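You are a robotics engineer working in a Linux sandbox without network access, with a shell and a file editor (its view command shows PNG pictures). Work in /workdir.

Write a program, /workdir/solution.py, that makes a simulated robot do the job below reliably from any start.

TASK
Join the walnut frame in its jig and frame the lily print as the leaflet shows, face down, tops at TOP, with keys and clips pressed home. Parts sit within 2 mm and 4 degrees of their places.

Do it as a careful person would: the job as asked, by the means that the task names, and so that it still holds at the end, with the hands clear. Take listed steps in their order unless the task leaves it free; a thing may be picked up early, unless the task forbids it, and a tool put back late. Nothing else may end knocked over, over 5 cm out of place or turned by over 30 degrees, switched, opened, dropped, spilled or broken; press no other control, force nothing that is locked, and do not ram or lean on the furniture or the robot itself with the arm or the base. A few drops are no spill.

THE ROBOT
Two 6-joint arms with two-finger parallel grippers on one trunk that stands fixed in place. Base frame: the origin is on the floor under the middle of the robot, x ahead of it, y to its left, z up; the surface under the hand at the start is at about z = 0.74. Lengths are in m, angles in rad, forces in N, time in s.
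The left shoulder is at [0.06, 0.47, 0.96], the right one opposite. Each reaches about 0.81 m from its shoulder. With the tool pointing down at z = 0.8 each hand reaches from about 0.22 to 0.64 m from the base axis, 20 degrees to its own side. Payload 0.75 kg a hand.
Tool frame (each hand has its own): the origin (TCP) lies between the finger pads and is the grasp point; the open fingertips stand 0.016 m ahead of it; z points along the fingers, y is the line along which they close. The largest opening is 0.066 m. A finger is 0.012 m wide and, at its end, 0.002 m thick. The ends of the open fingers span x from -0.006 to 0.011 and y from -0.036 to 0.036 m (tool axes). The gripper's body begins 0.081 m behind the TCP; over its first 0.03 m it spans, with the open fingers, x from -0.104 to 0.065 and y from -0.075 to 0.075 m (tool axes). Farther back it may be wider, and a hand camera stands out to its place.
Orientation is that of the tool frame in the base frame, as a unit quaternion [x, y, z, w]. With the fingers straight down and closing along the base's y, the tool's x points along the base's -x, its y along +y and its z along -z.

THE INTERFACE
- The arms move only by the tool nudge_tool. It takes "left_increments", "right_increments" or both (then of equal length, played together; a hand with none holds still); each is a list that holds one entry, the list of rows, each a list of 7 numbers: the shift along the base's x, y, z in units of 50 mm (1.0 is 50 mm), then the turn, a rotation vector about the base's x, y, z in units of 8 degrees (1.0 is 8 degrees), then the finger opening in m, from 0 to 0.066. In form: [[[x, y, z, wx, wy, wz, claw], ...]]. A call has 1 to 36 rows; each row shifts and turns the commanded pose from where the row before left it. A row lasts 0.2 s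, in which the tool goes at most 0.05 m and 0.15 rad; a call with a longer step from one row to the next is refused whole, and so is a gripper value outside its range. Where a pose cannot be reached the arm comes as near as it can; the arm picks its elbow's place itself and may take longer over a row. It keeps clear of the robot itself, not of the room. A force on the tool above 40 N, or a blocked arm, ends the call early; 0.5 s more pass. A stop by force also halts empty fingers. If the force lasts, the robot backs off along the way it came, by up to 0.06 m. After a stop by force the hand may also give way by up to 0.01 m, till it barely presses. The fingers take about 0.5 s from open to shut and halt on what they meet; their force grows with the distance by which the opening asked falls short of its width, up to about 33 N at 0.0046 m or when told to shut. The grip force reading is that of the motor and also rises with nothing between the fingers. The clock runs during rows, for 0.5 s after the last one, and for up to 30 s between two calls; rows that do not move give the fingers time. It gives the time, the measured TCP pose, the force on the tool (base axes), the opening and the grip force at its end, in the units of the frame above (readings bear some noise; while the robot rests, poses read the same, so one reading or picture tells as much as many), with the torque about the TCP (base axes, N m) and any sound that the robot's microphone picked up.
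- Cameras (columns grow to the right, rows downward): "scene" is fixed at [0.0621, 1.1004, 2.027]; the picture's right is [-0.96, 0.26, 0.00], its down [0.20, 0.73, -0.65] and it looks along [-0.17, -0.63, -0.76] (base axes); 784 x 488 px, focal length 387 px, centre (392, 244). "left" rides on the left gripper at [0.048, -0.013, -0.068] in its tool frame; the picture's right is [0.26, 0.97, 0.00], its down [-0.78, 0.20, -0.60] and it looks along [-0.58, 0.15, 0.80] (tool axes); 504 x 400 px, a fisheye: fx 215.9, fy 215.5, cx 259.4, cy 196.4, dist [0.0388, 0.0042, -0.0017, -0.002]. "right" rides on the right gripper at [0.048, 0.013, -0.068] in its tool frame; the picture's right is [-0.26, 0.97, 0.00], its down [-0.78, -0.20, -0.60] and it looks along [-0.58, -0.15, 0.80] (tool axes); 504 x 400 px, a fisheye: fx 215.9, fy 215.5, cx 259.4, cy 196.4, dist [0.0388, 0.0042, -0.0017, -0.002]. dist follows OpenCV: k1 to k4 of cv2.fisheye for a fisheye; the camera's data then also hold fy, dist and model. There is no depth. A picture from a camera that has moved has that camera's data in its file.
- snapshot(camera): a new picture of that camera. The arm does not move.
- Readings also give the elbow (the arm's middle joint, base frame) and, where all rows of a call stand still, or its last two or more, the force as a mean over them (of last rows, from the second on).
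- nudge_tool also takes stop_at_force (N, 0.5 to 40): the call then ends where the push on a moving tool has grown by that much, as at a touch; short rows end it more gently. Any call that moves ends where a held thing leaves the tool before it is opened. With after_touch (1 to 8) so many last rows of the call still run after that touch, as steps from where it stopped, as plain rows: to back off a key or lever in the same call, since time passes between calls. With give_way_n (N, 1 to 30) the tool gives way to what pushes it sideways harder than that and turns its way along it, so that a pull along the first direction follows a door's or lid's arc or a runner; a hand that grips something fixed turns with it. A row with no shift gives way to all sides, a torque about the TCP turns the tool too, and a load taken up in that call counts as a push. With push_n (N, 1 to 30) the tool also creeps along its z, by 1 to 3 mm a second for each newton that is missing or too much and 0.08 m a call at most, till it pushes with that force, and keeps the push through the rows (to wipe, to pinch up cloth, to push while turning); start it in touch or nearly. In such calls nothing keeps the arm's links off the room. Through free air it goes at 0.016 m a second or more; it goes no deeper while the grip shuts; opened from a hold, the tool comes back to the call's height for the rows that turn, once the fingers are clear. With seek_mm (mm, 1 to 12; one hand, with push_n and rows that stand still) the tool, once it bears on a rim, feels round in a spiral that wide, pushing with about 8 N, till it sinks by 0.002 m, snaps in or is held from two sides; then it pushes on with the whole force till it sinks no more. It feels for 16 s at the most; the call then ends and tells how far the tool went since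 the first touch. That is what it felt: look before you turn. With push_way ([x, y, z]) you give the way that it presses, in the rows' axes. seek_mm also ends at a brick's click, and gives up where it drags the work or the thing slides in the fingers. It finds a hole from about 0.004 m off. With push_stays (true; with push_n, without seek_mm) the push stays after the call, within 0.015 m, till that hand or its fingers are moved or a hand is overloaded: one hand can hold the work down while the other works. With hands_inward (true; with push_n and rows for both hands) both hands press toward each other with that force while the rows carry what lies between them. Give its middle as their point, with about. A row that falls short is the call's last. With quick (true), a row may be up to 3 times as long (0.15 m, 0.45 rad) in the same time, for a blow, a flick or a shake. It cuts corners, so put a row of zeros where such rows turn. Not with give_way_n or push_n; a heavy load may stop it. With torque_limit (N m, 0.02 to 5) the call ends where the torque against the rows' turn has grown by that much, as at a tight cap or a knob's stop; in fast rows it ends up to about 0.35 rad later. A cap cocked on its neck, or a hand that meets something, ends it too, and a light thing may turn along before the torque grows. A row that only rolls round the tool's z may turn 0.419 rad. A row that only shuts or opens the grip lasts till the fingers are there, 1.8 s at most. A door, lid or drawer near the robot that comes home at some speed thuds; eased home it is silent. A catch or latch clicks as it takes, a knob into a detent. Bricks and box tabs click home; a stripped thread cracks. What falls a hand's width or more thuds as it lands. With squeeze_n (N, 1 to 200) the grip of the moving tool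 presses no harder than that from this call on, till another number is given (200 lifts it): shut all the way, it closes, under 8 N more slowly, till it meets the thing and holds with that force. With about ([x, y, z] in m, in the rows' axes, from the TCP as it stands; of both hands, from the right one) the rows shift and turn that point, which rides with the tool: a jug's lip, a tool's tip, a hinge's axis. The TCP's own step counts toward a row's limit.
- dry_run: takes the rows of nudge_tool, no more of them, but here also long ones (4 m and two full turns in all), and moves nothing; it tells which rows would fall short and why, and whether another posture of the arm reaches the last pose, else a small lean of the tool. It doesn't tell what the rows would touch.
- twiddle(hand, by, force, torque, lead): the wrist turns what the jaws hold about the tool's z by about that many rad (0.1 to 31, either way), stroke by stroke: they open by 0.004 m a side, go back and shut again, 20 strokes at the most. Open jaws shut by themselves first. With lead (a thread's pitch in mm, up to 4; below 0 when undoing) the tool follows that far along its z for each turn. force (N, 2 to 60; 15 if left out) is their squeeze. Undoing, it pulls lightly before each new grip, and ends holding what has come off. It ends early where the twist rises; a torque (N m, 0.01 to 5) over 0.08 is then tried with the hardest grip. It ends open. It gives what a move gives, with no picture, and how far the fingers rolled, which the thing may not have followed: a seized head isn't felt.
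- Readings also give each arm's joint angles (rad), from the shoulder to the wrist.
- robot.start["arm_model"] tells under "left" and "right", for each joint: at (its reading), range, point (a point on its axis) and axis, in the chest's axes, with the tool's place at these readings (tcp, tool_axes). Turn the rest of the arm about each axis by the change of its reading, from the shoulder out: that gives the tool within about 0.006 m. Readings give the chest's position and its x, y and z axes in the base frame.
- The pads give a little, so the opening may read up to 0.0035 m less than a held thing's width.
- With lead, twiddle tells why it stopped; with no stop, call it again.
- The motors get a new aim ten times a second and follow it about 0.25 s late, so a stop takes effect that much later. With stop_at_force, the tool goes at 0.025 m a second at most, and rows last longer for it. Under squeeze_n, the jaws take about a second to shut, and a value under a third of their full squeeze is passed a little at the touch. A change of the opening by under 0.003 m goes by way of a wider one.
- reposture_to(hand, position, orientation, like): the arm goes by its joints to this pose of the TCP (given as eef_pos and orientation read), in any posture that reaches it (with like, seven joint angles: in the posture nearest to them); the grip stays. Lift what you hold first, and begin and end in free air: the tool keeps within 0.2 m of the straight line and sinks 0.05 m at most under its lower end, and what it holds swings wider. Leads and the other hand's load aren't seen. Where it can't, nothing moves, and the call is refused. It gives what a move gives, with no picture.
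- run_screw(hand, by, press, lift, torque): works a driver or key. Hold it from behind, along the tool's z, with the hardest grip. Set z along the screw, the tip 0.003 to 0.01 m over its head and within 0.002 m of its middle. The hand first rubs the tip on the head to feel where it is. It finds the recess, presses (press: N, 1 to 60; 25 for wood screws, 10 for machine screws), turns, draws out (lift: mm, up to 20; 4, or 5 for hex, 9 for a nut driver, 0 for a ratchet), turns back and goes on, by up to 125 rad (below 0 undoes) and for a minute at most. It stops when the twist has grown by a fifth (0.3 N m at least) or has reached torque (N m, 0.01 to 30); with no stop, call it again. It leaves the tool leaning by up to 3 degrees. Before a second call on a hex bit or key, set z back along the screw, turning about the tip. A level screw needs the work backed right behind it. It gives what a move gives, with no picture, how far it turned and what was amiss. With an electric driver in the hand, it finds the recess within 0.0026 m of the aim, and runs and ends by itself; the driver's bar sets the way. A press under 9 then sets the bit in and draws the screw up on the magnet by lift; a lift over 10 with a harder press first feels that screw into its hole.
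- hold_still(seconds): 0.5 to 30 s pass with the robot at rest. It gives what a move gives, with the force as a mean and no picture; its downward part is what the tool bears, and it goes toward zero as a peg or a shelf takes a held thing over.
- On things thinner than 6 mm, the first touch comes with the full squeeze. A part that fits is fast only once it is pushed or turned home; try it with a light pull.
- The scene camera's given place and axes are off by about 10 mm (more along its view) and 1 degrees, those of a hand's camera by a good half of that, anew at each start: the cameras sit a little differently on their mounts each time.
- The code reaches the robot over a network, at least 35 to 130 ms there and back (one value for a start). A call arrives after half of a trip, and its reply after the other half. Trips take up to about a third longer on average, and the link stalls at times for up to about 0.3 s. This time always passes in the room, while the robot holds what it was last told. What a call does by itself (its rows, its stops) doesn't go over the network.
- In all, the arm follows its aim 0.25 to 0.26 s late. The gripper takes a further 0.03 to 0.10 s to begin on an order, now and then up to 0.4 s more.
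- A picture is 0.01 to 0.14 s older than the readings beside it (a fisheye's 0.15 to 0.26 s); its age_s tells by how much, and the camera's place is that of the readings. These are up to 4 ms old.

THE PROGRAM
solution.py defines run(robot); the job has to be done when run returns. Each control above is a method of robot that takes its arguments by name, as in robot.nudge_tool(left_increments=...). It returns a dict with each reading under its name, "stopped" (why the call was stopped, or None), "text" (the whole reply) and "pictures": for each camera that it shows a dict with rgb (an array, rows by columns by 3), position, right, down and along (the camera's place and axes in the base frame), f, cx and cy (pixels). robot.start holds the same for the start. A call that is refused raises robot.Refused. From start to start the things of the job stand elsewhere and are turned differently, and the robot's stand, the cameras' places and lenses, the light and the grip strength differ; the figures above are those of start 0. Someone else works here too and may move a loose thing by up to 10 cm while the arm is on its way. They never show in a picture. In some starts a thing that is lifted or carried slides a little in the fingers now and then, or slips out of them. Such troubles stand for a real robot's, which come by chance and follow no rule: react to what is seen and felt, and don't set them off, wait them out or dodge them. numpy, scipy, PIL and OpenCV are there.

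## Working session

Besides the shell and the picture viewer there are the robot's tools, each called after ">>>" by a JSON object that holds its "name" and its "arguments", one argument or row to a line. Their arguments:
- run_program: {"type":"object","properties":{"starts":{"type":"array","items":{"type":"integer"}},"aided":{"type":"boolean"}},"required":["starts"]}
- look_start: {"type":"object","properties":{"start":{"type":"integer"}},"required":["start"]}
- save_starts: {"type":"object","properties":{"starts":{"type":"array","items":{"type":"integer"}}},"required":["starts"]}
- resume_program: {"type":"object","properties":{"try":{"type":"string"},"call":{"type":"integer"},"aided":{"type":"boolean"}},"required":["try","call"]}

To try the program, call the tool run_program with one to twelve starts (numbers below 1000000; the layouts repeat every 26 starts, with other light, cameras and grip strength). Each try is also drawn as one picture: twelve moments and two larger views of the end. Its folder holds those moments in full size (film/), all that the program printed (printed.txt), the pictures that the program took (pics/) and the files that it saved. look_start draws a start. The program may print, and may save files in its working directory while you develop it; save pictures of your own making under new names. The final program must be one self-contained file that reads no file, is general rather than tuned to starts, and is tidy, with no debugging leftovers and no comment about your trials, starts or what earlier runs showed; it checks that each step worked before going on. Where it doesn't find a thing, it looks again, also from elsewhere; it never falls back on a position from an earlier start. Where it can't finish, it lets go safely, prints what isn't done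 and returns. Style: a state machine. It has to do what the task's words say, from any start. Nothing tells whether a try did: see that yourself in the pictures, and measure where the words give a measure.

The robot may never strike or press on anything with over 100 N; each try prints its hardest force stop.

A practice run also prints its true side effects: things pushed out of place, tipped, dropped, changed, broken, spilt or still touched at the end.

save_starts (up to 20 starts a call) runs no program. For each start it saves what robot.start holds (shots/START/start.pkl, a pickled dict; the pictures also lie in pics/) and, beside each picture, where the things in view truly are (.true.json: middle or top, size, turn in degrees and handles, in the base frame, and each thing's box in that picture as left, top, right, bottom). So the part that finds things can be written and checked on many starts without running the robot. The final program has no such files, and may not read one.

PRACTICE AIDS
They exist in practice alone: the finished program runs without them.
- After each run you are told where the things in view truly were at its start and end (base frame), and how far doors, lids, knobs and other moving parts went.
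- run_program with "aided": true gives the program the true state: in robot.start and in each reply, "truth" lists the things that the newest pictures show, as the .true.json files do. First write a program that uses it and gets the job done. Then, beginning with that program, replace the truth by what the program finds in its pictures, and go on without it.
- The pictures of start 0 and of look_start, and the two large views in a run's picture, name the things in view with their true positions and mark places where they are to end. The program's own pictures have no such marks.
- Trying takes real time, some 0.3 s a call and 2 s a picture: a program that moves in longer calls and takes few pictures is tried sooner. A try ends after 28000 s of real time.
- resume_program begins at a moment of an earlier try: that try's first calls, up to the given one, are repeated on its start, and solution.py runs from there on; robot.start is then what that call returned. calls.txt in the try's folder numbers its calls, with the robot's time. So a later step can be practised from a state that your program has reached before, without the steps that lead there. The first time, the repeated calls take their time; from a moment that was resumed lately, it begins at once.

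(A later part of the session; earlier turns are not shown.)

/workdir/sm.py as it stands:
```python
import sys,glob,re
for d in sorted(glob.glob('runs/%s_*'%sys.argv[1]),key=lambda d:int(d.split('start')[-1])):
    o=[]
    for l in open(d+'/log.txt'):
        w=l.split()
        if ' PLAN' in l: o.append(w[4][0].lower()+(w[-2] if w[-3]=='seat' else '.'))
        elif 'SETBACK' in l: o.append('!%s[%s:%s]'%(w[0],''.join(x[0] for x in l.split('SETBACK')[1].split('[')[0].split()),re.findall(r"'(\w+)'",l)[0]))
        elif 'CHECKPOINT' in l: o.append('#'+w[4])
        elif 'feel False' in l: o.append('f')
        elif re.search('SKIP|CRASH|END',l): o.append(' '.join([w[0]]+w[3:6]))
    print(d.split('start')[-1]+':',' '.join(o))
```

>>> {"name": "run_program", "arguments": {
  "starts": [27,58,51,59,43,48,26,29,38,39,40,31],
  "aided": true
}}

```text
start 27: the program ran to its end; ended at 1768 s after 969 calls; force stops 0; side effects: none; picture: runs/036_start27/film.png
truly, at the start (base frame, m): mitred rail middle [0.456, -0.275, 0.763], turned -171.0 degrees; mitred rail middle [0.539, -0.334, 0.763], turned 10.0 degrees; mitred rail middle [0.481, -0.489, 0.763], turned 104.0 degrees; mitred rail middle [0.632, -0.502, 0.759], turned -11.0 degrees; acrylic pane middle [0.547, 0.249, 0.831], turned -90.0 degrees; lily pond print middle [0.61, 0.249, 0.831], turned -90.0 degrees; hardboard back middle [0.676, 0.249, 0.831], turned -90.0 degrees; dovetail key middle [0.425, 0.369, 0.748], turned 121.0 degrees; retaining clip middle [0.488, 0.37, 0.749], turned 119.0 degrees; dovetail key middle [0.355, 0.304, 0.748], turned -57.0 degrees; retaining clip middle [0.478, 0.274, 0.761], turned -90.0 degrees; dovetail key middle [0.425, 0.256, 0.759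], turned -131.0 degrees; retaining clip middle [0.478, 0.224, 0.761], turned -90.0 degrees; dovetail key middle [0.454, 0.126, 0.748], turned -27.0 degrees; retaining clip middle [0.5, 0.113, 0.747], turned -161.0 degrees; squaring jig middle [0.55, -0.066, 0.755], turned -90.0 degrees
truly, at the end (base frame, m): mitred rail middle [0.64, -0.076, 0.769], turned 87.0 degrees; mitred rail middle [0.545, -0.161, 0.769], turned -3.0 degrees; mitred rail middle [0.46, -0.065, 0.769], turned -93.0 degrees; mitred rail middle [0.555, 0.02, 0.769], turned 177.0 degrees; hardboard back middle [0.549, -0.07, 0.78], turned -93.0 degrees; dovetail key middle [0.647, 0.015, 0.773], turned 87.0 degrees; retaining clip middle [0.635, -0.076, 0.783], turned 87.0 degrees; retaining clip middle [0.465, -0.065, 0.783], turned -93.0 degrees; retaining clip middle [0.555, 0.015, 0.783], turned 176.0 degrees; dovetail key middle [0.464, 0.026, 0.773], turned -4.0 degrees; retaining clip middle [0.545, -0.156, 0.783], turned -5.0 degrees; moulding board middle [0.545, -0.364, 0.745], turned -80.0 degrees; sheet board middle [0.504, 0.247, 0.756], turned -89.0 degrees

start 58: the program ran to its end; ended at 2247 s after 1187 calls; force stops 0; side effects: none; picture: runs/036_start58/film.png
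truly, at the start (base frame, m): mitred rail middle [0.623, -0.215, 0.763], turned 2.0 degrees; mitred rail middle [0.626, -0.275, 0.763], turned 2.0 degrees; mitred rail middle [0.628, -0.335, 0.763], turned 2.0 degrees; mitred rail middle [0.555, -0.51, 0.752], turned -16.0 degrees; acrylic pane middle [0.545, 0.299, 0.831], turned -90.0 degrees; lily pond print middle [0.61, 0.299, 0.831], turned -90.0 degrees; hardboard back middle [0.677, 0.299, 0.831], turned -90.0 degrees; dovetail key middle [0.425, 0.421, 0.748], turned -37.0 degrees; retaining clip middle [0.479, 0.374, 0.761], turned -90.0 degrees; dovetail key middle [0.42, 0.324, 0.759], turned -45.0 degrees; retaining clip middle [0.514, 0.33, 0.758], turned -111.0 degrees; dovetail key middle [0.446, 0.278, 0.759], turned 134.0 degrees; retaining clip middle [0.512, 0.252, 0.761], turned 100.0 degrees; dovetail key middle [0.366, 0.171, 0.746], turned -151.0 degrees; retaining clip middle [0.473, 0.179, 0.747], turned -60.0 degrees; squaring jig middle [0.55, -0.016, 0.755], turned -90.0 degrees
truly, at the end (base frame, m): mitred rail middle [0.553, 0.073, 0.769], turned 177.0 degrees; mitred rail middle [0.542, -0.107, 0.769], turned -3.0 degrees; mitred rail middle [0.638, -0.022, 0.769], turned 87.0 degrees; mitred rail middle [0.457, -0.012, 0.769], turned -93.0 degrees; lily pond print middle [0.547, -0.016, 0.779], turned -93.0 degrees; hardboard back middle [0.548, -0.018, 0.783], turned -93.0 degrees; retaining clip middle [0.551, 0.068, 0.785], turned 168.0 degrees; dovetail key middle [0.462, 0.08, 0.773], turned -3.0 degrees; retaining clip middle [0.478, 0.338, 0.756], turned 49.0 degrees; dovetail key middle [0.451, -0.103, 0.773], turned 87.0 degrees; retaining clip middle [0.462,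 -0.011, 0.785], turned -86.0 degrees; retaining clip middle [0.51, -0.014, 0.789], turned -178.0 degrees; sheet board middle [0.506, 0.299, 0.756], turned -89.0 degrees; moulding board middle [0.627, -0.305, 0.745], turned -88.0 degrees

start 51: the program ran to its end; ended at 1685 s after 902 calls; force stops 0; side effects: none; picture: runs/036_start51/film.png
truly, at the start (base frame, m): mitred rail middle [0.422, -0.492, 0.752], turned 170.0 degrees; mitred rail middle [0.479, -0.278, 0.763], turned -7.0 degrees; mitred rail middle [0.471, -0.338, 0.763], turned -7.0 degrees; mitred rail middle [0.464, -0.397, 0.763], turned -7.0 degrees; acrylic pane middle [0.497, 0.299, 0.831], turned -90.0 degrees; lily pond print middle [0.56, 0.299, 0.831], turned -90.0 degrees; hardboard back middle [0.626, 0.299, 0.831], turned -90.0 degrees; dovetail key middle [0.352, 0.454, 0.748], turned -169.0 degrees; retaining clip middle [0.463, 0.439, 0.747], turned -48.0 degrees; dovetail key middle [0.37, 0.324, 0.759], turned -45.0 degrees; retaining clip middle [0.429, 0.324, 0.761], turned -90.0 degrees; dovetail key middle [0.392, 0.271, 0.759], turned 46.0 degrees; retaining clip middle [0.468, 0.283, 0.756], turned 30.0 degrees; dovetail key middle [0.298, 0.205, 0.748], turned 40.0 degrees; retaining clip middle [0.437, 0.183, 0.753], turned 176.0 degrees; squaring jig middle [0.5, -0.016, 0.755], turned -90.0 degrees
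truly, at the end (base frame, m): mitred rail middle [0.414, -0.015, 0.769], turned -92.0 degrees; mitred rail middle [0.501, -0.108, 0.769], turned -2.0 degrees; mitred rail middle [0.594, -0.02, 0.769], turned 88.0 degrees; mitred rail middle [0.507, 0.073, 0.769], turned 178.0 degrees; hardboard back middle [0.503, -0.018, 0.78], turned -92.0 degrees; retaining clip middle [0.419, -0.015, 0.783], turned -92.0 degrees; dovetail key middle [0.415, 0.077, 0.773], turned -2.0 degrees; retaining clip middle [0.506, 0.068, 0.783], turned 178.0 degrees; dovetail key middle [0.41, -0.106, 0.773], turned -92.0 degrees; retaining clip middle [0.498, 0.301, 0.756], turned 38.0 degrees; dovetail key middle [0.598, 0.071, 0.773], turned 87.0 degrees; retaining clip middle [0.501, -0.103, 0.783], turned -2.0 degrees; moulding board middle [0.475, -0.308, 0.745], turned -97.0 degrees; sheet board middle [0.522, 0.293, 0.756], turned -90.0 degrees

start 59: the program ran to its end; ended at 1678 s after 923 calls; force stops 0; side effects: none; picture: runs/036_start59/film.png
truly, at the start (base frame, m): mitred rail middle [0.545, -0.291, 0.763], turned 0.0 degrees; mitred rail middle [0.565, -0.23, 0.752], turned -1.0 degrees; mitred rail middle [0.54, -0.555, 0.752], turned 12.0 degrees; mitred rail middle [0.493, -0.407, 0.763], turned -10.0 degrees; acrylic pane middle [0.547, 0.249, 0.831], turned -90.0 degrees; lily pond print middle [0.61, 0.249, 0.831], turned -90.0 degrees; hardboard back middle [0.676, 0.249, 0.831], turned -90.0 degrees; dovetail key middle [0.346, 0.36, 0.748], turned -178.0 degrees; retaining clip middle [0.43, 0.416, 0.747], turned 96.0 degrees; dovetail key middle [0.362, 0.26, 0.748], turned -162.0 degrees; retaining clip middle [0.517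, 0.299, 0.758], turned -128.0 degrees; dovetail key middle [0.409, 0.244, 0.759], turned -155.0 degrees; retaining clip middle [0.478, 0.224, 0.761], turned -90.0 degrees; dovetail key middle [0.42, 0.174, 0.759], turned -45.0 degrees; retaining clip middle [0.478, 0.174, 0.761], turned -90.0 degrees; squaring jig middle [0.55, -0.066, 0.755], turned -90.0 degrees
truly, at the end (base frame, m): mitred rail middle [0.549, -0.165, 0.769], turned -2.0 degrees; mitred rail middle [0.643, -0.078, 0.769], turned 88.0 degrees; mitred rail middle [0.462, -0.071, 0.769], turned -92.0 degrees; mitred rail middle [0.556, 0.016, 0.769], turned 178.0 degrees; lily pond print middle [0.552, -0.074, 0.776], turned -92.0 degrees; hardboard back middle [0.552, -0.074, 0.78], turned -92.0 degrees; dovetail key middle [0.641, -0.169, 0.773], turned 178.0 degrees; retaining clip middle [0.55, -0.16, 0.783], turned -2.0 degrees; dovetail key middle [0.465, 0.021, 0.773], turned 178.0 degrees; retaining clip middle [0.638, -0.078, 0.783], turned 87.0 degrees; dovetail key middle [0.458, -0.162, 0.773], turned -92.0 degrees; retaining clip middle [0.556, 0.011, 0.783], turned 178.0 degrees; retaining clip middle [0.467, -0.071, 0.783], turned -93.0 degrees; moulding board middle [0.545, -0.381, 0.745], turned -90.0 degrees; sheet board middle [0.507, 0.251, 0.756], turned -89.0 degrees

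start 43: the program ran to its end; ended at 1902 s after 993 calls; force stops 0; side effects: none; picture: runs/036_start43/film.png
truly, at the start (base frame, m): mitred rail middle [0.434, -0.498, 0.763], turned -169.0 degrees; mitred rail middle [0.548, -0.276, 0.763], turned -175.0 degrees; mitred rail middle [0.509, -0.425, 0.763], turned 13.0 degrees; mitred rail middle [0.595, -0.523, 0.752], turned 8.0 degrees; acrylic pane middle [0.547, 0.251, 0.831], turned -90.0 degrees; lily pond print middle [0.611, 0.251, 0.831], turned -90.0 degrees; hardboard back middle [0.677, 0.25, 0.831], turned -90.0 degrees; dovetail key middle [0.439, 0.36, 0.759], turned -88.0 degrees; retaining clip middle [0.48, 0.327, 0.761], turned -90.0 degrees; dovetail key middle [0.399, 0.277, 0.759], turned 64.0 degrees; dovetail key middle [0.421, 0.227, 0.759], turned -45.0 degrees; retaining clip middle [0.443, 0.244, 0.756], turned 20.0 degrees; dovetail key middle [0.344, 0.152, 0.748], turned 0.0 degrees; retaining clip middle [0.515, 0.115, 0.747], turned -9.0 degrees; sheet board middle [0.546, 0.251, 0.756], turned -90.0 degrees; squaring jig middle [0.55, -0.066, 0.755], turned -90.0 degrees
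truly, at the end (base frame, m): mitred rail middle [0.643, -0.067, 0.769], turned 89.0 degrees; mitred rail middle [0.551, -0.155, 0.769], turned -1.0 degrees; mitred rail middle [0.462, -0.062, 0.769], turned -91.0 degrees; mitred rail middle [0.555, 0.026, 0.769], turned 179.0 degrees; hardboard back middle [0.552, -0.064, 0.78], turned -91.0 degrees; dovetail key middle [0.459, -0.154, 0.773], turned 88.0 degrees; dovetail key middle [0.463, 0.029, 0.773], turned 179.0 degrees; retaining clip middle [0.638, -0.066, 0.783], turned 89.0 degrees; dovetail key middle [0.642, -0.158, 0.773], turned -1.0 degrees; retaining clip middle [0.467, -0.062, 0.783], turned -92.0 degrees; retaining clip middle [0.551, -0.15, 0.783], turned -1.0 degrees; moulding board middle [0.502, -0.396, 0.745], turned -77.0 degrees; sheet board middle [0.508, 0.254, 0.756], turned -89.0 degrees

start 48: the program ran to its end; ended at 1484 s after 831 calls; force stops 0; side effects: none; picture: runs/036_start48/film.png
truly, at the start (base frame, m): mitred rail middle [0.486, -0.232, 0.763], turned -1.0 degrees; mitred rail middle [0.486, -0.292, 0.763], turned -1.0 degrees; mitred rail middle [0.485, -0.352, 0.763], turned -1.0 degrees; mitred rail middle [0.526, -0.459, 0.759], turned -174.0 degrees; acrylic pane middle [0.547, 0.299, 0.831], turned -90.0 degrees; lily pond print middle [0.61, 0.299, 0.831], turned -90.0 degrees; hardboard back middle [0.676, 0.299, 0.831], turned -90.0 degrees; dovetail key middle [0.37, 0.348, 0.748], turned -108.0 degrees; retaining clip middle [0.464, 0.46, 0.747], turned -4.0 degrees; dovetail key middle [0.42, 0.324, 0.759], turned -45.0 degrees; retaining clip middle [0.507, 0.323, 0.761], turned 62.0 degrees; dovetail key middle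 [0.42, 0.274, 0.759], turned -45.0 degrees; retaining clip middle [0.478, 0.274, 0.761], turned -90.0 degrees; dovetail key middle [0.357, 0.223, 0.748], turned -174.0 degrees; retaining clip middle [0.511, 0.207, 0.758], turned 6.0 degrees; sheet board middle [0.545, 0.299, 0.756], turned -90.0 degrees
truly, at the end (base frame, m): mitred rail middle [0.545, -0.129, 0.769], turned -3.0 degrees; mitred rail middle [0.639, -0.043, 0.769], turned 88.0 degrees; mitred rail middle [0.458, -0.035, 0.769], turned -92.0 degrees; mitred rail middle [0.552, 0.051, 0.769], turned 178.0 degrees; lily pond print middle [0.548, -0.038, 0.776], turned -92.0 degrees; hardboard back middle [0.548, -0.04, 0.78], turned -92.0 degrees; dovetail key middle [0.453, -0.126, 0.773], turned -92.0 degrees; retaining clip middle [0.634, -0.043, 0.783], turned 88.0 degrees; dovetail key middle [0.461, 0.056, 0.773], turned 177.0 degrees; retaining clip middle [0.463, -0.035, 0.783], turned -92.0 degrees; dovetail key middle [0.636, -0.134, 0.773], turned -3.0 degrees; retaining clip middle [0.552, 0.046, 0.783], turned 178.0 degrees; dovetail key middle [0.644, 0.048, 0.773], turned -93.0 degrees; retaining clip middle [0.545, -0.124, 0.783], turned -2.0 degrees; moulding board middle [0.486, -0.322, 0.745], turned -91.0 degrees; sheet board middle [0.505, 0.3, 0.756], turned -89.0 degrees

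start 26: the program ran to its end; ended at 1577 s after 848 calls; force stops 0; side effects: none; picture: runs/036_start26/film.png
truly, at the start (base frame, m): mitred rail middle [0.516, -0.542, 0.752], turned -23.0 degrees; mitred rail middle [0.549, -0.291, 0.763], turned -174.0 degrees; mitred rail middle [0.515, -0.412, 0.763], turned -13.0 degrees; mitred rail middle [0.501, -0.471, 0.763], turned -13.0 degrees; acrylic pane middle [0.497, 0.249, 0.831], turned -90.0 degrees; lily pond print middle [0.56, 0.249, 0.831], turned -90.0 degrees; hardboard back middle [0.626, 0.249, 0.831], turned -90.0 degrees; dovetail key middle [0.325, 0.35, 0.748], turned 138.0 degrees; retaining clip middle [0.445, 0.31, 0.761], turned 69.0 degrees; dovetail key middle [0.342, 0.278, 0.759], turned -57.0 degrees; retaining clip middle [0.428, 0.274, 0.761], turned -90.0 degrees; dovetail key middle [0.325, 0.229, 0.748], turned -126.0 degrees; retaining clip middle [0.428, 0.224, 0.761], turned -90.0 degrees; dovetail key middle [0.406, 0.143, 0.759], turned 131.0 degrees; retaining clip middle [0.465, 0.154, 0.758], turned -23.0 degrees; squaring jig middle [0.5, -0.066, 0.755], turned -90.0 degrees
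truly, at the end (base frame, m): mitred rail middle [0.412, -0.069, 0.769], turned -92.0 degrees; mitred rail middle [0.593, -0.076, 0.769], turned 88.0 degrees; mitred rail middle [0.499, -0.163, 0.769], turned -2.0 degrees; mitred rail middle [0.506, 0.018, 0.769], turned 178.0 degrees; acrylic pane middle [0.502, -0.072, 0.773], turned -92.0 degrees; lily pond print middle [0.502, -0.072, 0.776], turned -92.0 degrees; hardboard back middle [0.502, -0.073, 0.78], turned -92.0 degrees; dovetail key middle [0.407, -0.16, 0.773], turned 88.0 degrees; retaining clip middle [0.506, 0.013, 0.783], turned 178.0 degrees; dovetail key middle [0.414, 0.023, 0.773], turned 178.0 degrees; retaining clip middle [0.417, -0.069, 0.783], turned -93.0 degrees; retaining clip middle [0.588, -0.076, 0.783], turned 88.0 degrees; dovetail key middle [0.597, 0.015, 0.773], turned -93.0 degrees; retaining clip middle [0.499, -0.158, 0.783], turned -2.0 degrees; moulding board middle [0.521, -0.383, 0.745], turned -103.0 degrees; sheet board middle [0.495, 0.249, 0.756], turned -90.0 degrees

start 29: the program ran to its end; ended at 1713 s after 927 calls; force stops 0; side effects: none; picture: runs/036_start29/film.png
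truly, at the start (base frame, m): mitred rail middle [0.413, -0.275, 0.763], turned -2.0 degrees; mitred rail middle [0.411, -0.334, 0.763], turned -2.0 degrees; mitred rail middle [0.408, -0.394, 0.763], turned -2.0 degrees; mitred rail middle [0.452, -0.484, 0.763], turned 167.0 degrees; acrylic pane middle [0.459, 0.254, 0.831], turned -89.0 degrees; lily pond print middle [0.523, 0.255, 0.831], turned -89.0 degrees; hardboard back middle [0.589, 0.256, 0.831], turned -89.0 degrees; dovetail key middle [0.332, 0.327, 0.759], turned -44.0 degrees; retaining clip middle [0.419, 0.383, 0.745], turned 67.0 degrees; dovetail key middle [0.265, 0.267, 0.748], turned 143.0 degrees; retaining clip middle [0.391, 0.278, 0.761], turned -89.0 degrees; dovetail key middle [0.333, 0.227, 0.759], turned -44.0 degrees; retaining clip middle [0.345, 0.19, 0.758], turned 69.0 degrees; dovetail key middle [0.286, 0.108, 0.748], turned -139.0 degrees; retaining clip middle [0.347, 0.11, 0.747], turned -126.0 degrees; squaring jig middle [0.45, -0.066, 0.755], turned -90.0 degrees
truly, at the end (base frame, m): mitred rail middle [0.451, -0.164, 0.769], turned -1.0 degrees; mitred rail middle [0.543, -0.075, 0.769], turned 89.0 degrees; mitred rail middle [0.454, 0.017, 0.769], turned 179.0 degrees; mitred rail middle [0.362, -0.072, 0.769], turned -91.0 degrees; hardboard back middle [0.452, -0.073, 0.78], turned -91.0 degrees; dovetail key middle [0.36, -0.163, 0.773], turned -91.0 degrees; retaining clip middle [0.451, -0.159, 0.783], turned -1.0 degrees; dovetail key middle [0.363, 0.02, 0.773], turned -1.0 degrees; retaining clip middle [0.454, 0.012, 0.783], turned 179.0 degrees; retaining clip middle [0.538, -0.075, 0.783], turned 89.0 degrees; dovetail key middle [0.546, 0.017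, 0.773], turned -92.0 degrees; retaining clip middle [0.367, -0.071, 0.783], turned -90.0 degrees; moulding board middle [0.41, -0.364, 0.745], turned -92.0 degrees; sheet board middle [0.458, 0.254, 0.756], turned -89.0 degrees

start 38: the program ran to its end; ended at 764 s after 480 calls; force stops 0; side effects: none; picture: runs/036_start38/film.png
truly, at the start (base frame, m): mitred rail middle [0.555, -0.312, 0.763], turned -5.0 degrees; mitred rail middle [0.549, -0.372, 0.763], turned -5.0 degrees; mitred rail middle [0.543, -0.431, 0.763], turned -5.0 degrees; mitred rail middle [0.606, -0.563, 0.759], turned -150.0 degrees; acrylic pane middle [0.497, 0.199, 0.831], turned -90.0 degrees; lily pond print middle [0.56, 0.199, 0.831], turned -90.0 degrees; hardboard back middle [0.626, 0.199, 0.831], turned -90.0 degrees; dovetail key middle [0.304, 0.308, 0.748], turned -151.0 degrees; retaining clip middle [0.41, 0.326, 0.745], turned -87.0 degrees; dovetail key middle [0.315, 0.237, 0.748], turned -134.0 degrees; retaining clip middle [0.428, 0.224, 0.761], turned -90.0 degrees; dovetail key middle [0.308, 0.159, 0.748], turned -159.0 degrees; retaining clip middle [0.428, 0.174, 0.761], turned -90.0 degrees; dovetail key middle [0.347, 0.141, 0.759], turned 99.0 degrees; retaining clip middle [0.375, 0.049, 0.745], turned 22.0 degrees; squaring jig middle [0.5, -0.116, 0.755], turned -90.0 degrees
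truly, at the end (base frame, m): mitred rail middle [0.412, -0.113, 0.769], turned -91.0 degrees; mitred rail middle [0.508, -0.218, 0.785], turned -2.0 degrees; mitred rail middle [0.593, -0.117, 0.769], turned 89.0 degrees; mitred rail middle [0.504, -0.024, 0.769], turned 179.0 degrees; acrylic pane middle [0.497, 0.199, 0.831], turned -90.0 degrees; lily pond print middle [0.56, 0.199, 0.831], turned -90.0 degrees; hardboard back middle [0.626, 0.199, 0.831], turned -90.0 degrees; dovetail key middle [0.304, 0.308, 0.748], turned -151.0 degrees; retaining clip middle [0.41, 0.326, 0.745], turned -87.0 degrees; dovetail key middle [0.315, 0.237, 0.748], turned -134.0 degrees; retaining clip middle [0.428, 0.224, 0.761], turned -90.0 degrees; dovetail key middle [0.308, 0.159, 0.748], turned -159.0 degrees; retaining clip middle [0.428, 0.174, 0.761], turned -90.0 degrees; dovetail key middle [0.347, 0.141, 0.759], turned 99.0 degrees; retaining clip middle [0.375, 0.049, 0.745], turned 22.0 degrees; moulding board middle [0.546, -0.401, 0.745], turned -95.0 degrees
Gave up: a part has been moved. Not done: rail x 1, key x 4, pane x 1, print x 1, back x 1, clip x 4.

start 39: the program ran to its end; ended at 1515 s after 806 calls; force stops 0; side effects: none; picture: runs/036_start39/film.png
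truly, at the start (base frame, m): mitred rail middle [0.441, -0.281, 0.763], turned -1.0 degrees; mitred rail middle [0.611, -0.329, 0.763], turned 9.0 degrees; mitred rail middle [0.498, -0.406, 0.763], turned 8.0 degrees; mitred rail middle [0.558, -0.521, 0.76], turned -38.0 degrees; acrylic pane middle [0.503, 0.25, 0.831], turned -87.0 degrees; lily pond print middle [0.566, 0.254, 0.831], turned -87.0 degrees; hardboard back middle [0.633, 0.257, 0.831], turned -87.0 degrees; dovetail key middle [0.344, 0.405, 0.748], turned 50.0 degrees; retaining clip middle [0.412, 0.419, 0.745], turned -145.0 degrees; dovetail key middle [0.375, 0.268, 0.759], turned -42.0 degrees; retaining clip middle [0.459, 0.297, 0.761], turned 124.0 degrees; dovetail key middle [0.378, 0.218, 0.759], turned -42.0 degrees; retaining clip middle [0.472, 0.21, 0.756], turned -20.0 degrees; dovetail key middle [0.34, 0.133, 0.748], turned 26.0 degrees; retaining clip middle [0.48, 0.163, 0.758], turned -154.0 degrees; squaring jig middle [0.5, -0.066, 0.755], turned -90.0 degrees
truly, at the end (base frame, m): mitred rail middle [0.496, -0.159, 0.769], turned -3.0 degrees; mitred rail middle [0.591, -0.073, 0.769], turned 87.0 degrees; mitred rail middle [0.505, 0.021, 0.769], turned 177.0 degrees; mitred rail middle [0.41, -0.065, 0.769], turned -93.0 degrees; hardboard back middle [0.5, -0.07, 0.78], turned -93.0 degrees; dovetail key middle [0.413, 0.027, 0.773], turned -3.0 degrees; retaining clip middle [0.496, -0.154, 0.783], turned -2.0 degrees; dovetail key middle [0.596, 0.018, 0.773], turned 88.0 degrees; retaining clip middle [0.415, -0.065, 0.783], turned -93.0 degrees; dovetail key middle [0.405, -0.156, 0.773], turned -92.0 degrees; retaining clip middle [0.586, -0.073, 0.783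], turned 87.0 degrees; dovetail key middle [0.588, -0.165, 0.773], turned -3.0 degrees; retaining clip middle [0.504, 0.016, 0.783], turned 177.0 degrees; moulding board middle [0.494, -0.376, 0.745], turned -82.0 degrees; sheet board middle [0.501, 0.25, 0.756], turned -87.0 degrees

start 40: the program ran to its end; ended at 1758 s after 980 calls; force stops 0; side effects: none; picture: runs/036_start40/film.png
truly, at the start (base frame, m): mitred rail middle [0.521, -0.275, 0.763], turned -7.0 degrees; mitred rail middle [0.514, -0.334, 0.763], turned -7.0 degrees; mitred rail middle [0.506, -0.394, 0.763], turned -7.0 degrees; mitred rail middle [0.566, -0.484, 0.763], turned 9.0 degrees; acrylic pane middle [0.547, 0.249, 0.831], turned -90.0 degrees; lily pond print middle [0.61, 0.249, 0.831], turned -90.0 degrees; hardboard back middle [0.676, 0.249, 0.831], turned -90.0 degrees; dovetail key middle [0.339, 0.325, 0.748], turned -132.0 degrees; retaining clip middle [0.477, 0.361, 0.753], turned -2.0 degrees; dovetail key middle [0.369, 0.287, 0.746], turned 62.0 degrees; retaining clip middle [0.478, 0.274, 0.761], turned -90.0 degrees; dovetail key middle [0.355, 0.207, 0.748], turned -157.0 degrees; retaining clip middle [0.478, 0.224, 0.761], turned -90.0 degrees; dovetail key middle [0.405, 0.096, 0.748], turned -122.0 degrees; retaining clip middle [0.519, 0.16, 0.756], turned -176.0 degrees; squaring jig middle [0.55, -0.066, 0.755], turned -90.0 degrees
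truly, at the end (base frame, m): mitred rail middle [0.547, -0.159, 0.769], turned -3.0 degrees; mitred rail middle [0.642, -0.073, 0.769], turned 87.0 degrees; mitred rail middle [0.556, 0.022, 0.769], turned 177.0 degrees; mitred rail middle [0.461, -0.064, 0.769], turned -93.0 degrees; hardboard back middle [0.551, -0.069, 0.78], turned -93.0 degrees; dovetail key middle [0.464, 0.027, 0.773], turned -3.0 degrees; retaining clip middle [0.547, -0.154, 0.783], turned -3.0 degrees; dovetail key middle [0.456, -0.156, 0.773], turned 87.0 degrees; retaining clip middle [0.556, 0.017, 0.783], turned 178.0 degrees; dovetail key middle [0.639, -0.164, 0.773], turned 177.0 degrees; retaining clip middle [0.466, -0.065, 0.783], turned -93.0 degrees; retaining clip middle [0.637, -0.073, 0.783], turned 88.0 degrees; moulding board middle [0.51, -0.364, 0.745], turned -97.0 degrees; sheet board middle [0.507, 0.25, 0.756], turned -88.0 degrees

start 31: the program ran to its end; ended at 2269 s after 1374 calls; force stops 0; side effects: none; picture: runs/036_start31/film.png
truly, at the start (base frame, m): mitred rail middle [0.603, -0.262, 0.763], turned 6.0 degrees; mitred rail middle [0.609, -0.321, 0.763], turned 6.0 degrees; mitred rail middle [0.616, -0.381, 0.763], turned 6.0 degrees; mitred rail middle [0.532, -0.561, 0.752], turned -158.0 degrees; acrylic pane middle [0.547, 0.249, 0.831], turned -90.0 degrees; lily pond print middle [0.61, 0.249, 0.831], turned -90.0 degrees; hardboard back middle [0.676, 0.249, 0.831], turned -90.0 degrees; dovetail key middle [0.427, 0.396, 0.748], turned 18.0 degrees; retaining clip middle [0.518, 0.332, 0.756], turned 2.0 degrees; dovetail key middle [0.346, 0.3, 0.748], turned 134.0 degrees; retaining clip middle [0.479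, 0.274, 0.761], turned -90.0 degrees; dovetail key middle [0.344, 0.224, 0.748], turned 169.0 degrees; retaining clip middle [0.479, 0.224, 0.761], turned -90.0 degrees; dovetail key middle [0.366, 0.186, 0.748], turned 111.0 degrees; retaining clip middle [0.509, 0.163, 0.758], turned 179.0 degrees; sheet board middle [0.545, 0.249, 0.756], turned -90.0 degrees
truly, at the end (base frame, m): mitred rail middle [0.554, 0.023, 0.769], turned 178.0 degrees; mitred rail middle [0.547, -0.158, 0.769], turned -2.0 degrees; mitred rail middle [0.641, -0.071, 0.769], turned 88.0 degrees; mitred rail middle [0.46, -0.064, 0.769], turned -92.0 degrees; hardboard back middle [0.55, -0.068, 0.78], turned -92.0 degrees; dovetail key middle [0.639, -0.163, 0.773], turned 178.0 degrees; retaining clip middle [0.465, -0.065, 0.783], turned -94.0 degrees; dovetail key middle [0.463, 0.027, 0.773], turned -2.0 degrees; dovetail key middle [0.645, 0.02, 0.773], turned -92.0 degrees; retaining clip middle [0.551, -0.03, 0.787], turned 14.0 degrees; dovetail key middle [0.456, -0.156, 0.773], turned 87.0 degrees; retaining clip middle [0.471, 0.164, 0.758], turned -179.0 degrees; sheet board middle [0.506, 0.251, 0.756], turned -89.0 degrees; moulding board middle [0.613, -0.351, 0.745], turned -84.0 degrees
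```

```bash
cd /workdir; python3 sm.py 036
```

```text
26: #0 r0 #1 r1 #2 r2 #3 r3 #4 k4 #5 k. k7 #6 k. k6 #7 k. k5 #8 p8 #9 p9 #10 b10 #11 c12 #12 c11 !1184[apinh:secure] c11 #13 c. c14 !1343[tfdncoapae:close_on] c. c14 #14 c13 #15 1577 END 15
27: !113[tsbintbs:survey_left] #0 r0 #1 r. r1 r1 #2 r2 #3 r3 #4 k4 #5 k. k7 #6 k. k6 #7 k. k5 #8 p8 #9 p9 #10 b10 #11 c12 #12 c11 #13 c. c14 !1468[apinh:secure] c14 !1516[apinh:secure] #14 c. c. c13 #15 1768 END 15
29: #0 r0 #1 r1 #2 r2 #3 r3 #4 k4 #5 k. k7 #6 k. k6 #7 k. k5 #8 p8 #9 p9 #10 b10 #11 c. c14 f !1155[apinh:secure] c14 !1186[tfdncoapae:close_on] c12 #12 c11 #13 c. c14 !1406[aphstfitf:hover] !1412[aphstfitf:hover] c14 !1466[aphstfitf:hover] !1480[aphstfitf:hover] c14 !1524[aphstfitf:hover] c13 #14 c14 !1633[tfdncoapae:close_on] c14 #15 1713 END 15
31: #0 r0 #1 r. r1 r1 #2 r2 #3 r3 #4 k4 #5 k. k7 #6 k. k6 #7 k. k5 f #8 p8 !1332[asdnsitf:bed_sheet] !1632[asdnsitf:bed_sheet] #9 p9 #10 b10 #11 c12 #12 c. c11 #13 c. 2269 END 13
38: #0 r0 #1 r1 #2 r2 #3 r3 !335[trawsoiw:play] !336[aphsootf:check_hold] r3 !451[ardnsitj:lower_rail] r3 !537[apinitfaisb:track_load] !557[apinwiw:study] !568[arintbf:search] !596[apinwiw:study] !616[apinwiw:study] !628[arintbf:search] !653[apinwiw:study] !675[apinwiw:study] r3 !709[aphbm:grip] r3 !733[aphbm:grip] 764 END 3
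39: #0 r0 #1 r1 #2 r2 #3 r3 #4 !396[apinwiw:study] k4 #5 k. k7 #6 k. k6 #7 k. k5 #8 p8 #9 p9 #10 b10 #11 c12 #12 c11 #13 c. c14 #14 c. c. c13 #15 1514 END 15
40: #0 r0 #1 r1 #2 r2 #3 r3 #4 k4 #5 k. k. !522[aphstfitf:hover] k7 #6 k. k6 #7 k. k5 f #8 p8 #9 p9 #10 b10 #11 c12 #12 c. c14 #13 c11 #14 c. c13 !1471[apinitfaisb:track_load] !1475[apinitfaisb:track_load] c13 !1526[aphstfitf:hover] c. c13 !1626[apinitfaisb:track_load] !1630[apinitfaisb:track_load] c13 #15 1758 END 15
43: #0 r0 #1 r. r1 r1 #2 r2 #3 r3 #4 k4 #5 k. k7 #6 #n1 !602[tinwtthoap:fetch] #n2 !616[tinwtthoap:fetch] #n3 !661[tinwtthoap:fetch] #n4 !678[tinwtthoap:fetch] k. k6 #7 #n5 !814[tinwtthoap:fetch] #n6 !856[tinwtthoap:fetch] k. k. k. k5 #8 p8 !1049[tfdncoapae:close_on] p8 #9 p9 #10 b10 #11 c11 #12 c12 #13 c. c14 #14 c. c. c. c. c13 #15 1902 END 15
48: #0 r0 #1 r. r1 r1 #2 r2 #3 r3 #4 k4 #5 k. k7 #6 k. k6 #7 k. k5 #8 p8 #9 p9 #10 b10 #11 c12 #12 c11 #13 c. c14 #14 c. c13 #15 !1479[tjinwiw:track_jig] 1484 END 15
51: #0 r0 #1 r. r1 r1 #2 r2 #3 r3 #4 k4 #5 k. k7 #6 k. k6 #7 k. k5 #8 p8 #9 p9 #10 b10 #11 c12 #12 c11 #13 c. c14 #14 #n1 !1335[tinwtthoap:fetch] #n2 !1348[tinwtthoap:fetch] #n3 !1391[tinwtthoap:fetch] #n4 !1407[tinwtthoap:fetch] #n5 !1423[tinwtthoap:fetch] #n6 !1468[tinwtthoap:fetch] #n7 !1484[tinwtthoap:fetch] #n8 !1502[tinwtthoap:fetch] #n9 !1552[tinwtthoap:fetch] #n10 !1565[tinwtthoap:fetch] #n11 !1584[tinwtthoap:fetch] #n12 !1633[tinwtthoap:fetch] #n13 !1646[tinwtthoap:fetch] 1646 SKIP CLIP 1685 END 14
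58: #0 r0 #1 r. r1 r1 #2 r. r2 #3 r3 #4 k4 #5 k. k7 #6 k. k. k5 #7 k. k. k. k. k. k. k. k. k. k. k. k. k. 1460 SKIP KEY p8 #8 p9 #9 b10 #10 c12 #11 #n1 !1801[tinwtthoap:fetch] c11 #12 c. c14 !2011[apinh:secure] c14 !2075[apinh:secure] c. !2115[tfdncoapae:close_on] #n2 !2133[tinwtthoap:fetch] c. 2247 END 12
59: #0 r0 #1 r1 #2 r2 #3 r3 !328[aphbm:grip] !338[apinwiw:study] r3 #4 k4 #5 k. k7 #6 k. k6 #7 k. k5 !797[tjinwiw:track_jig] #8 p8 #9 p9 #10 b10 #11 c12 #12 c11 #13 #n1 !1241[tinwtthoap:fetch] c. c14 #14 #n2 !1378[tinwtthoap:fetch] #n3 !1420[tinwtthoap:fetch] c. c. c13 !1563[apinitfaisb:track_load] !1567[apinitfaisb:track_load] c13 #15 1678 END 15
```

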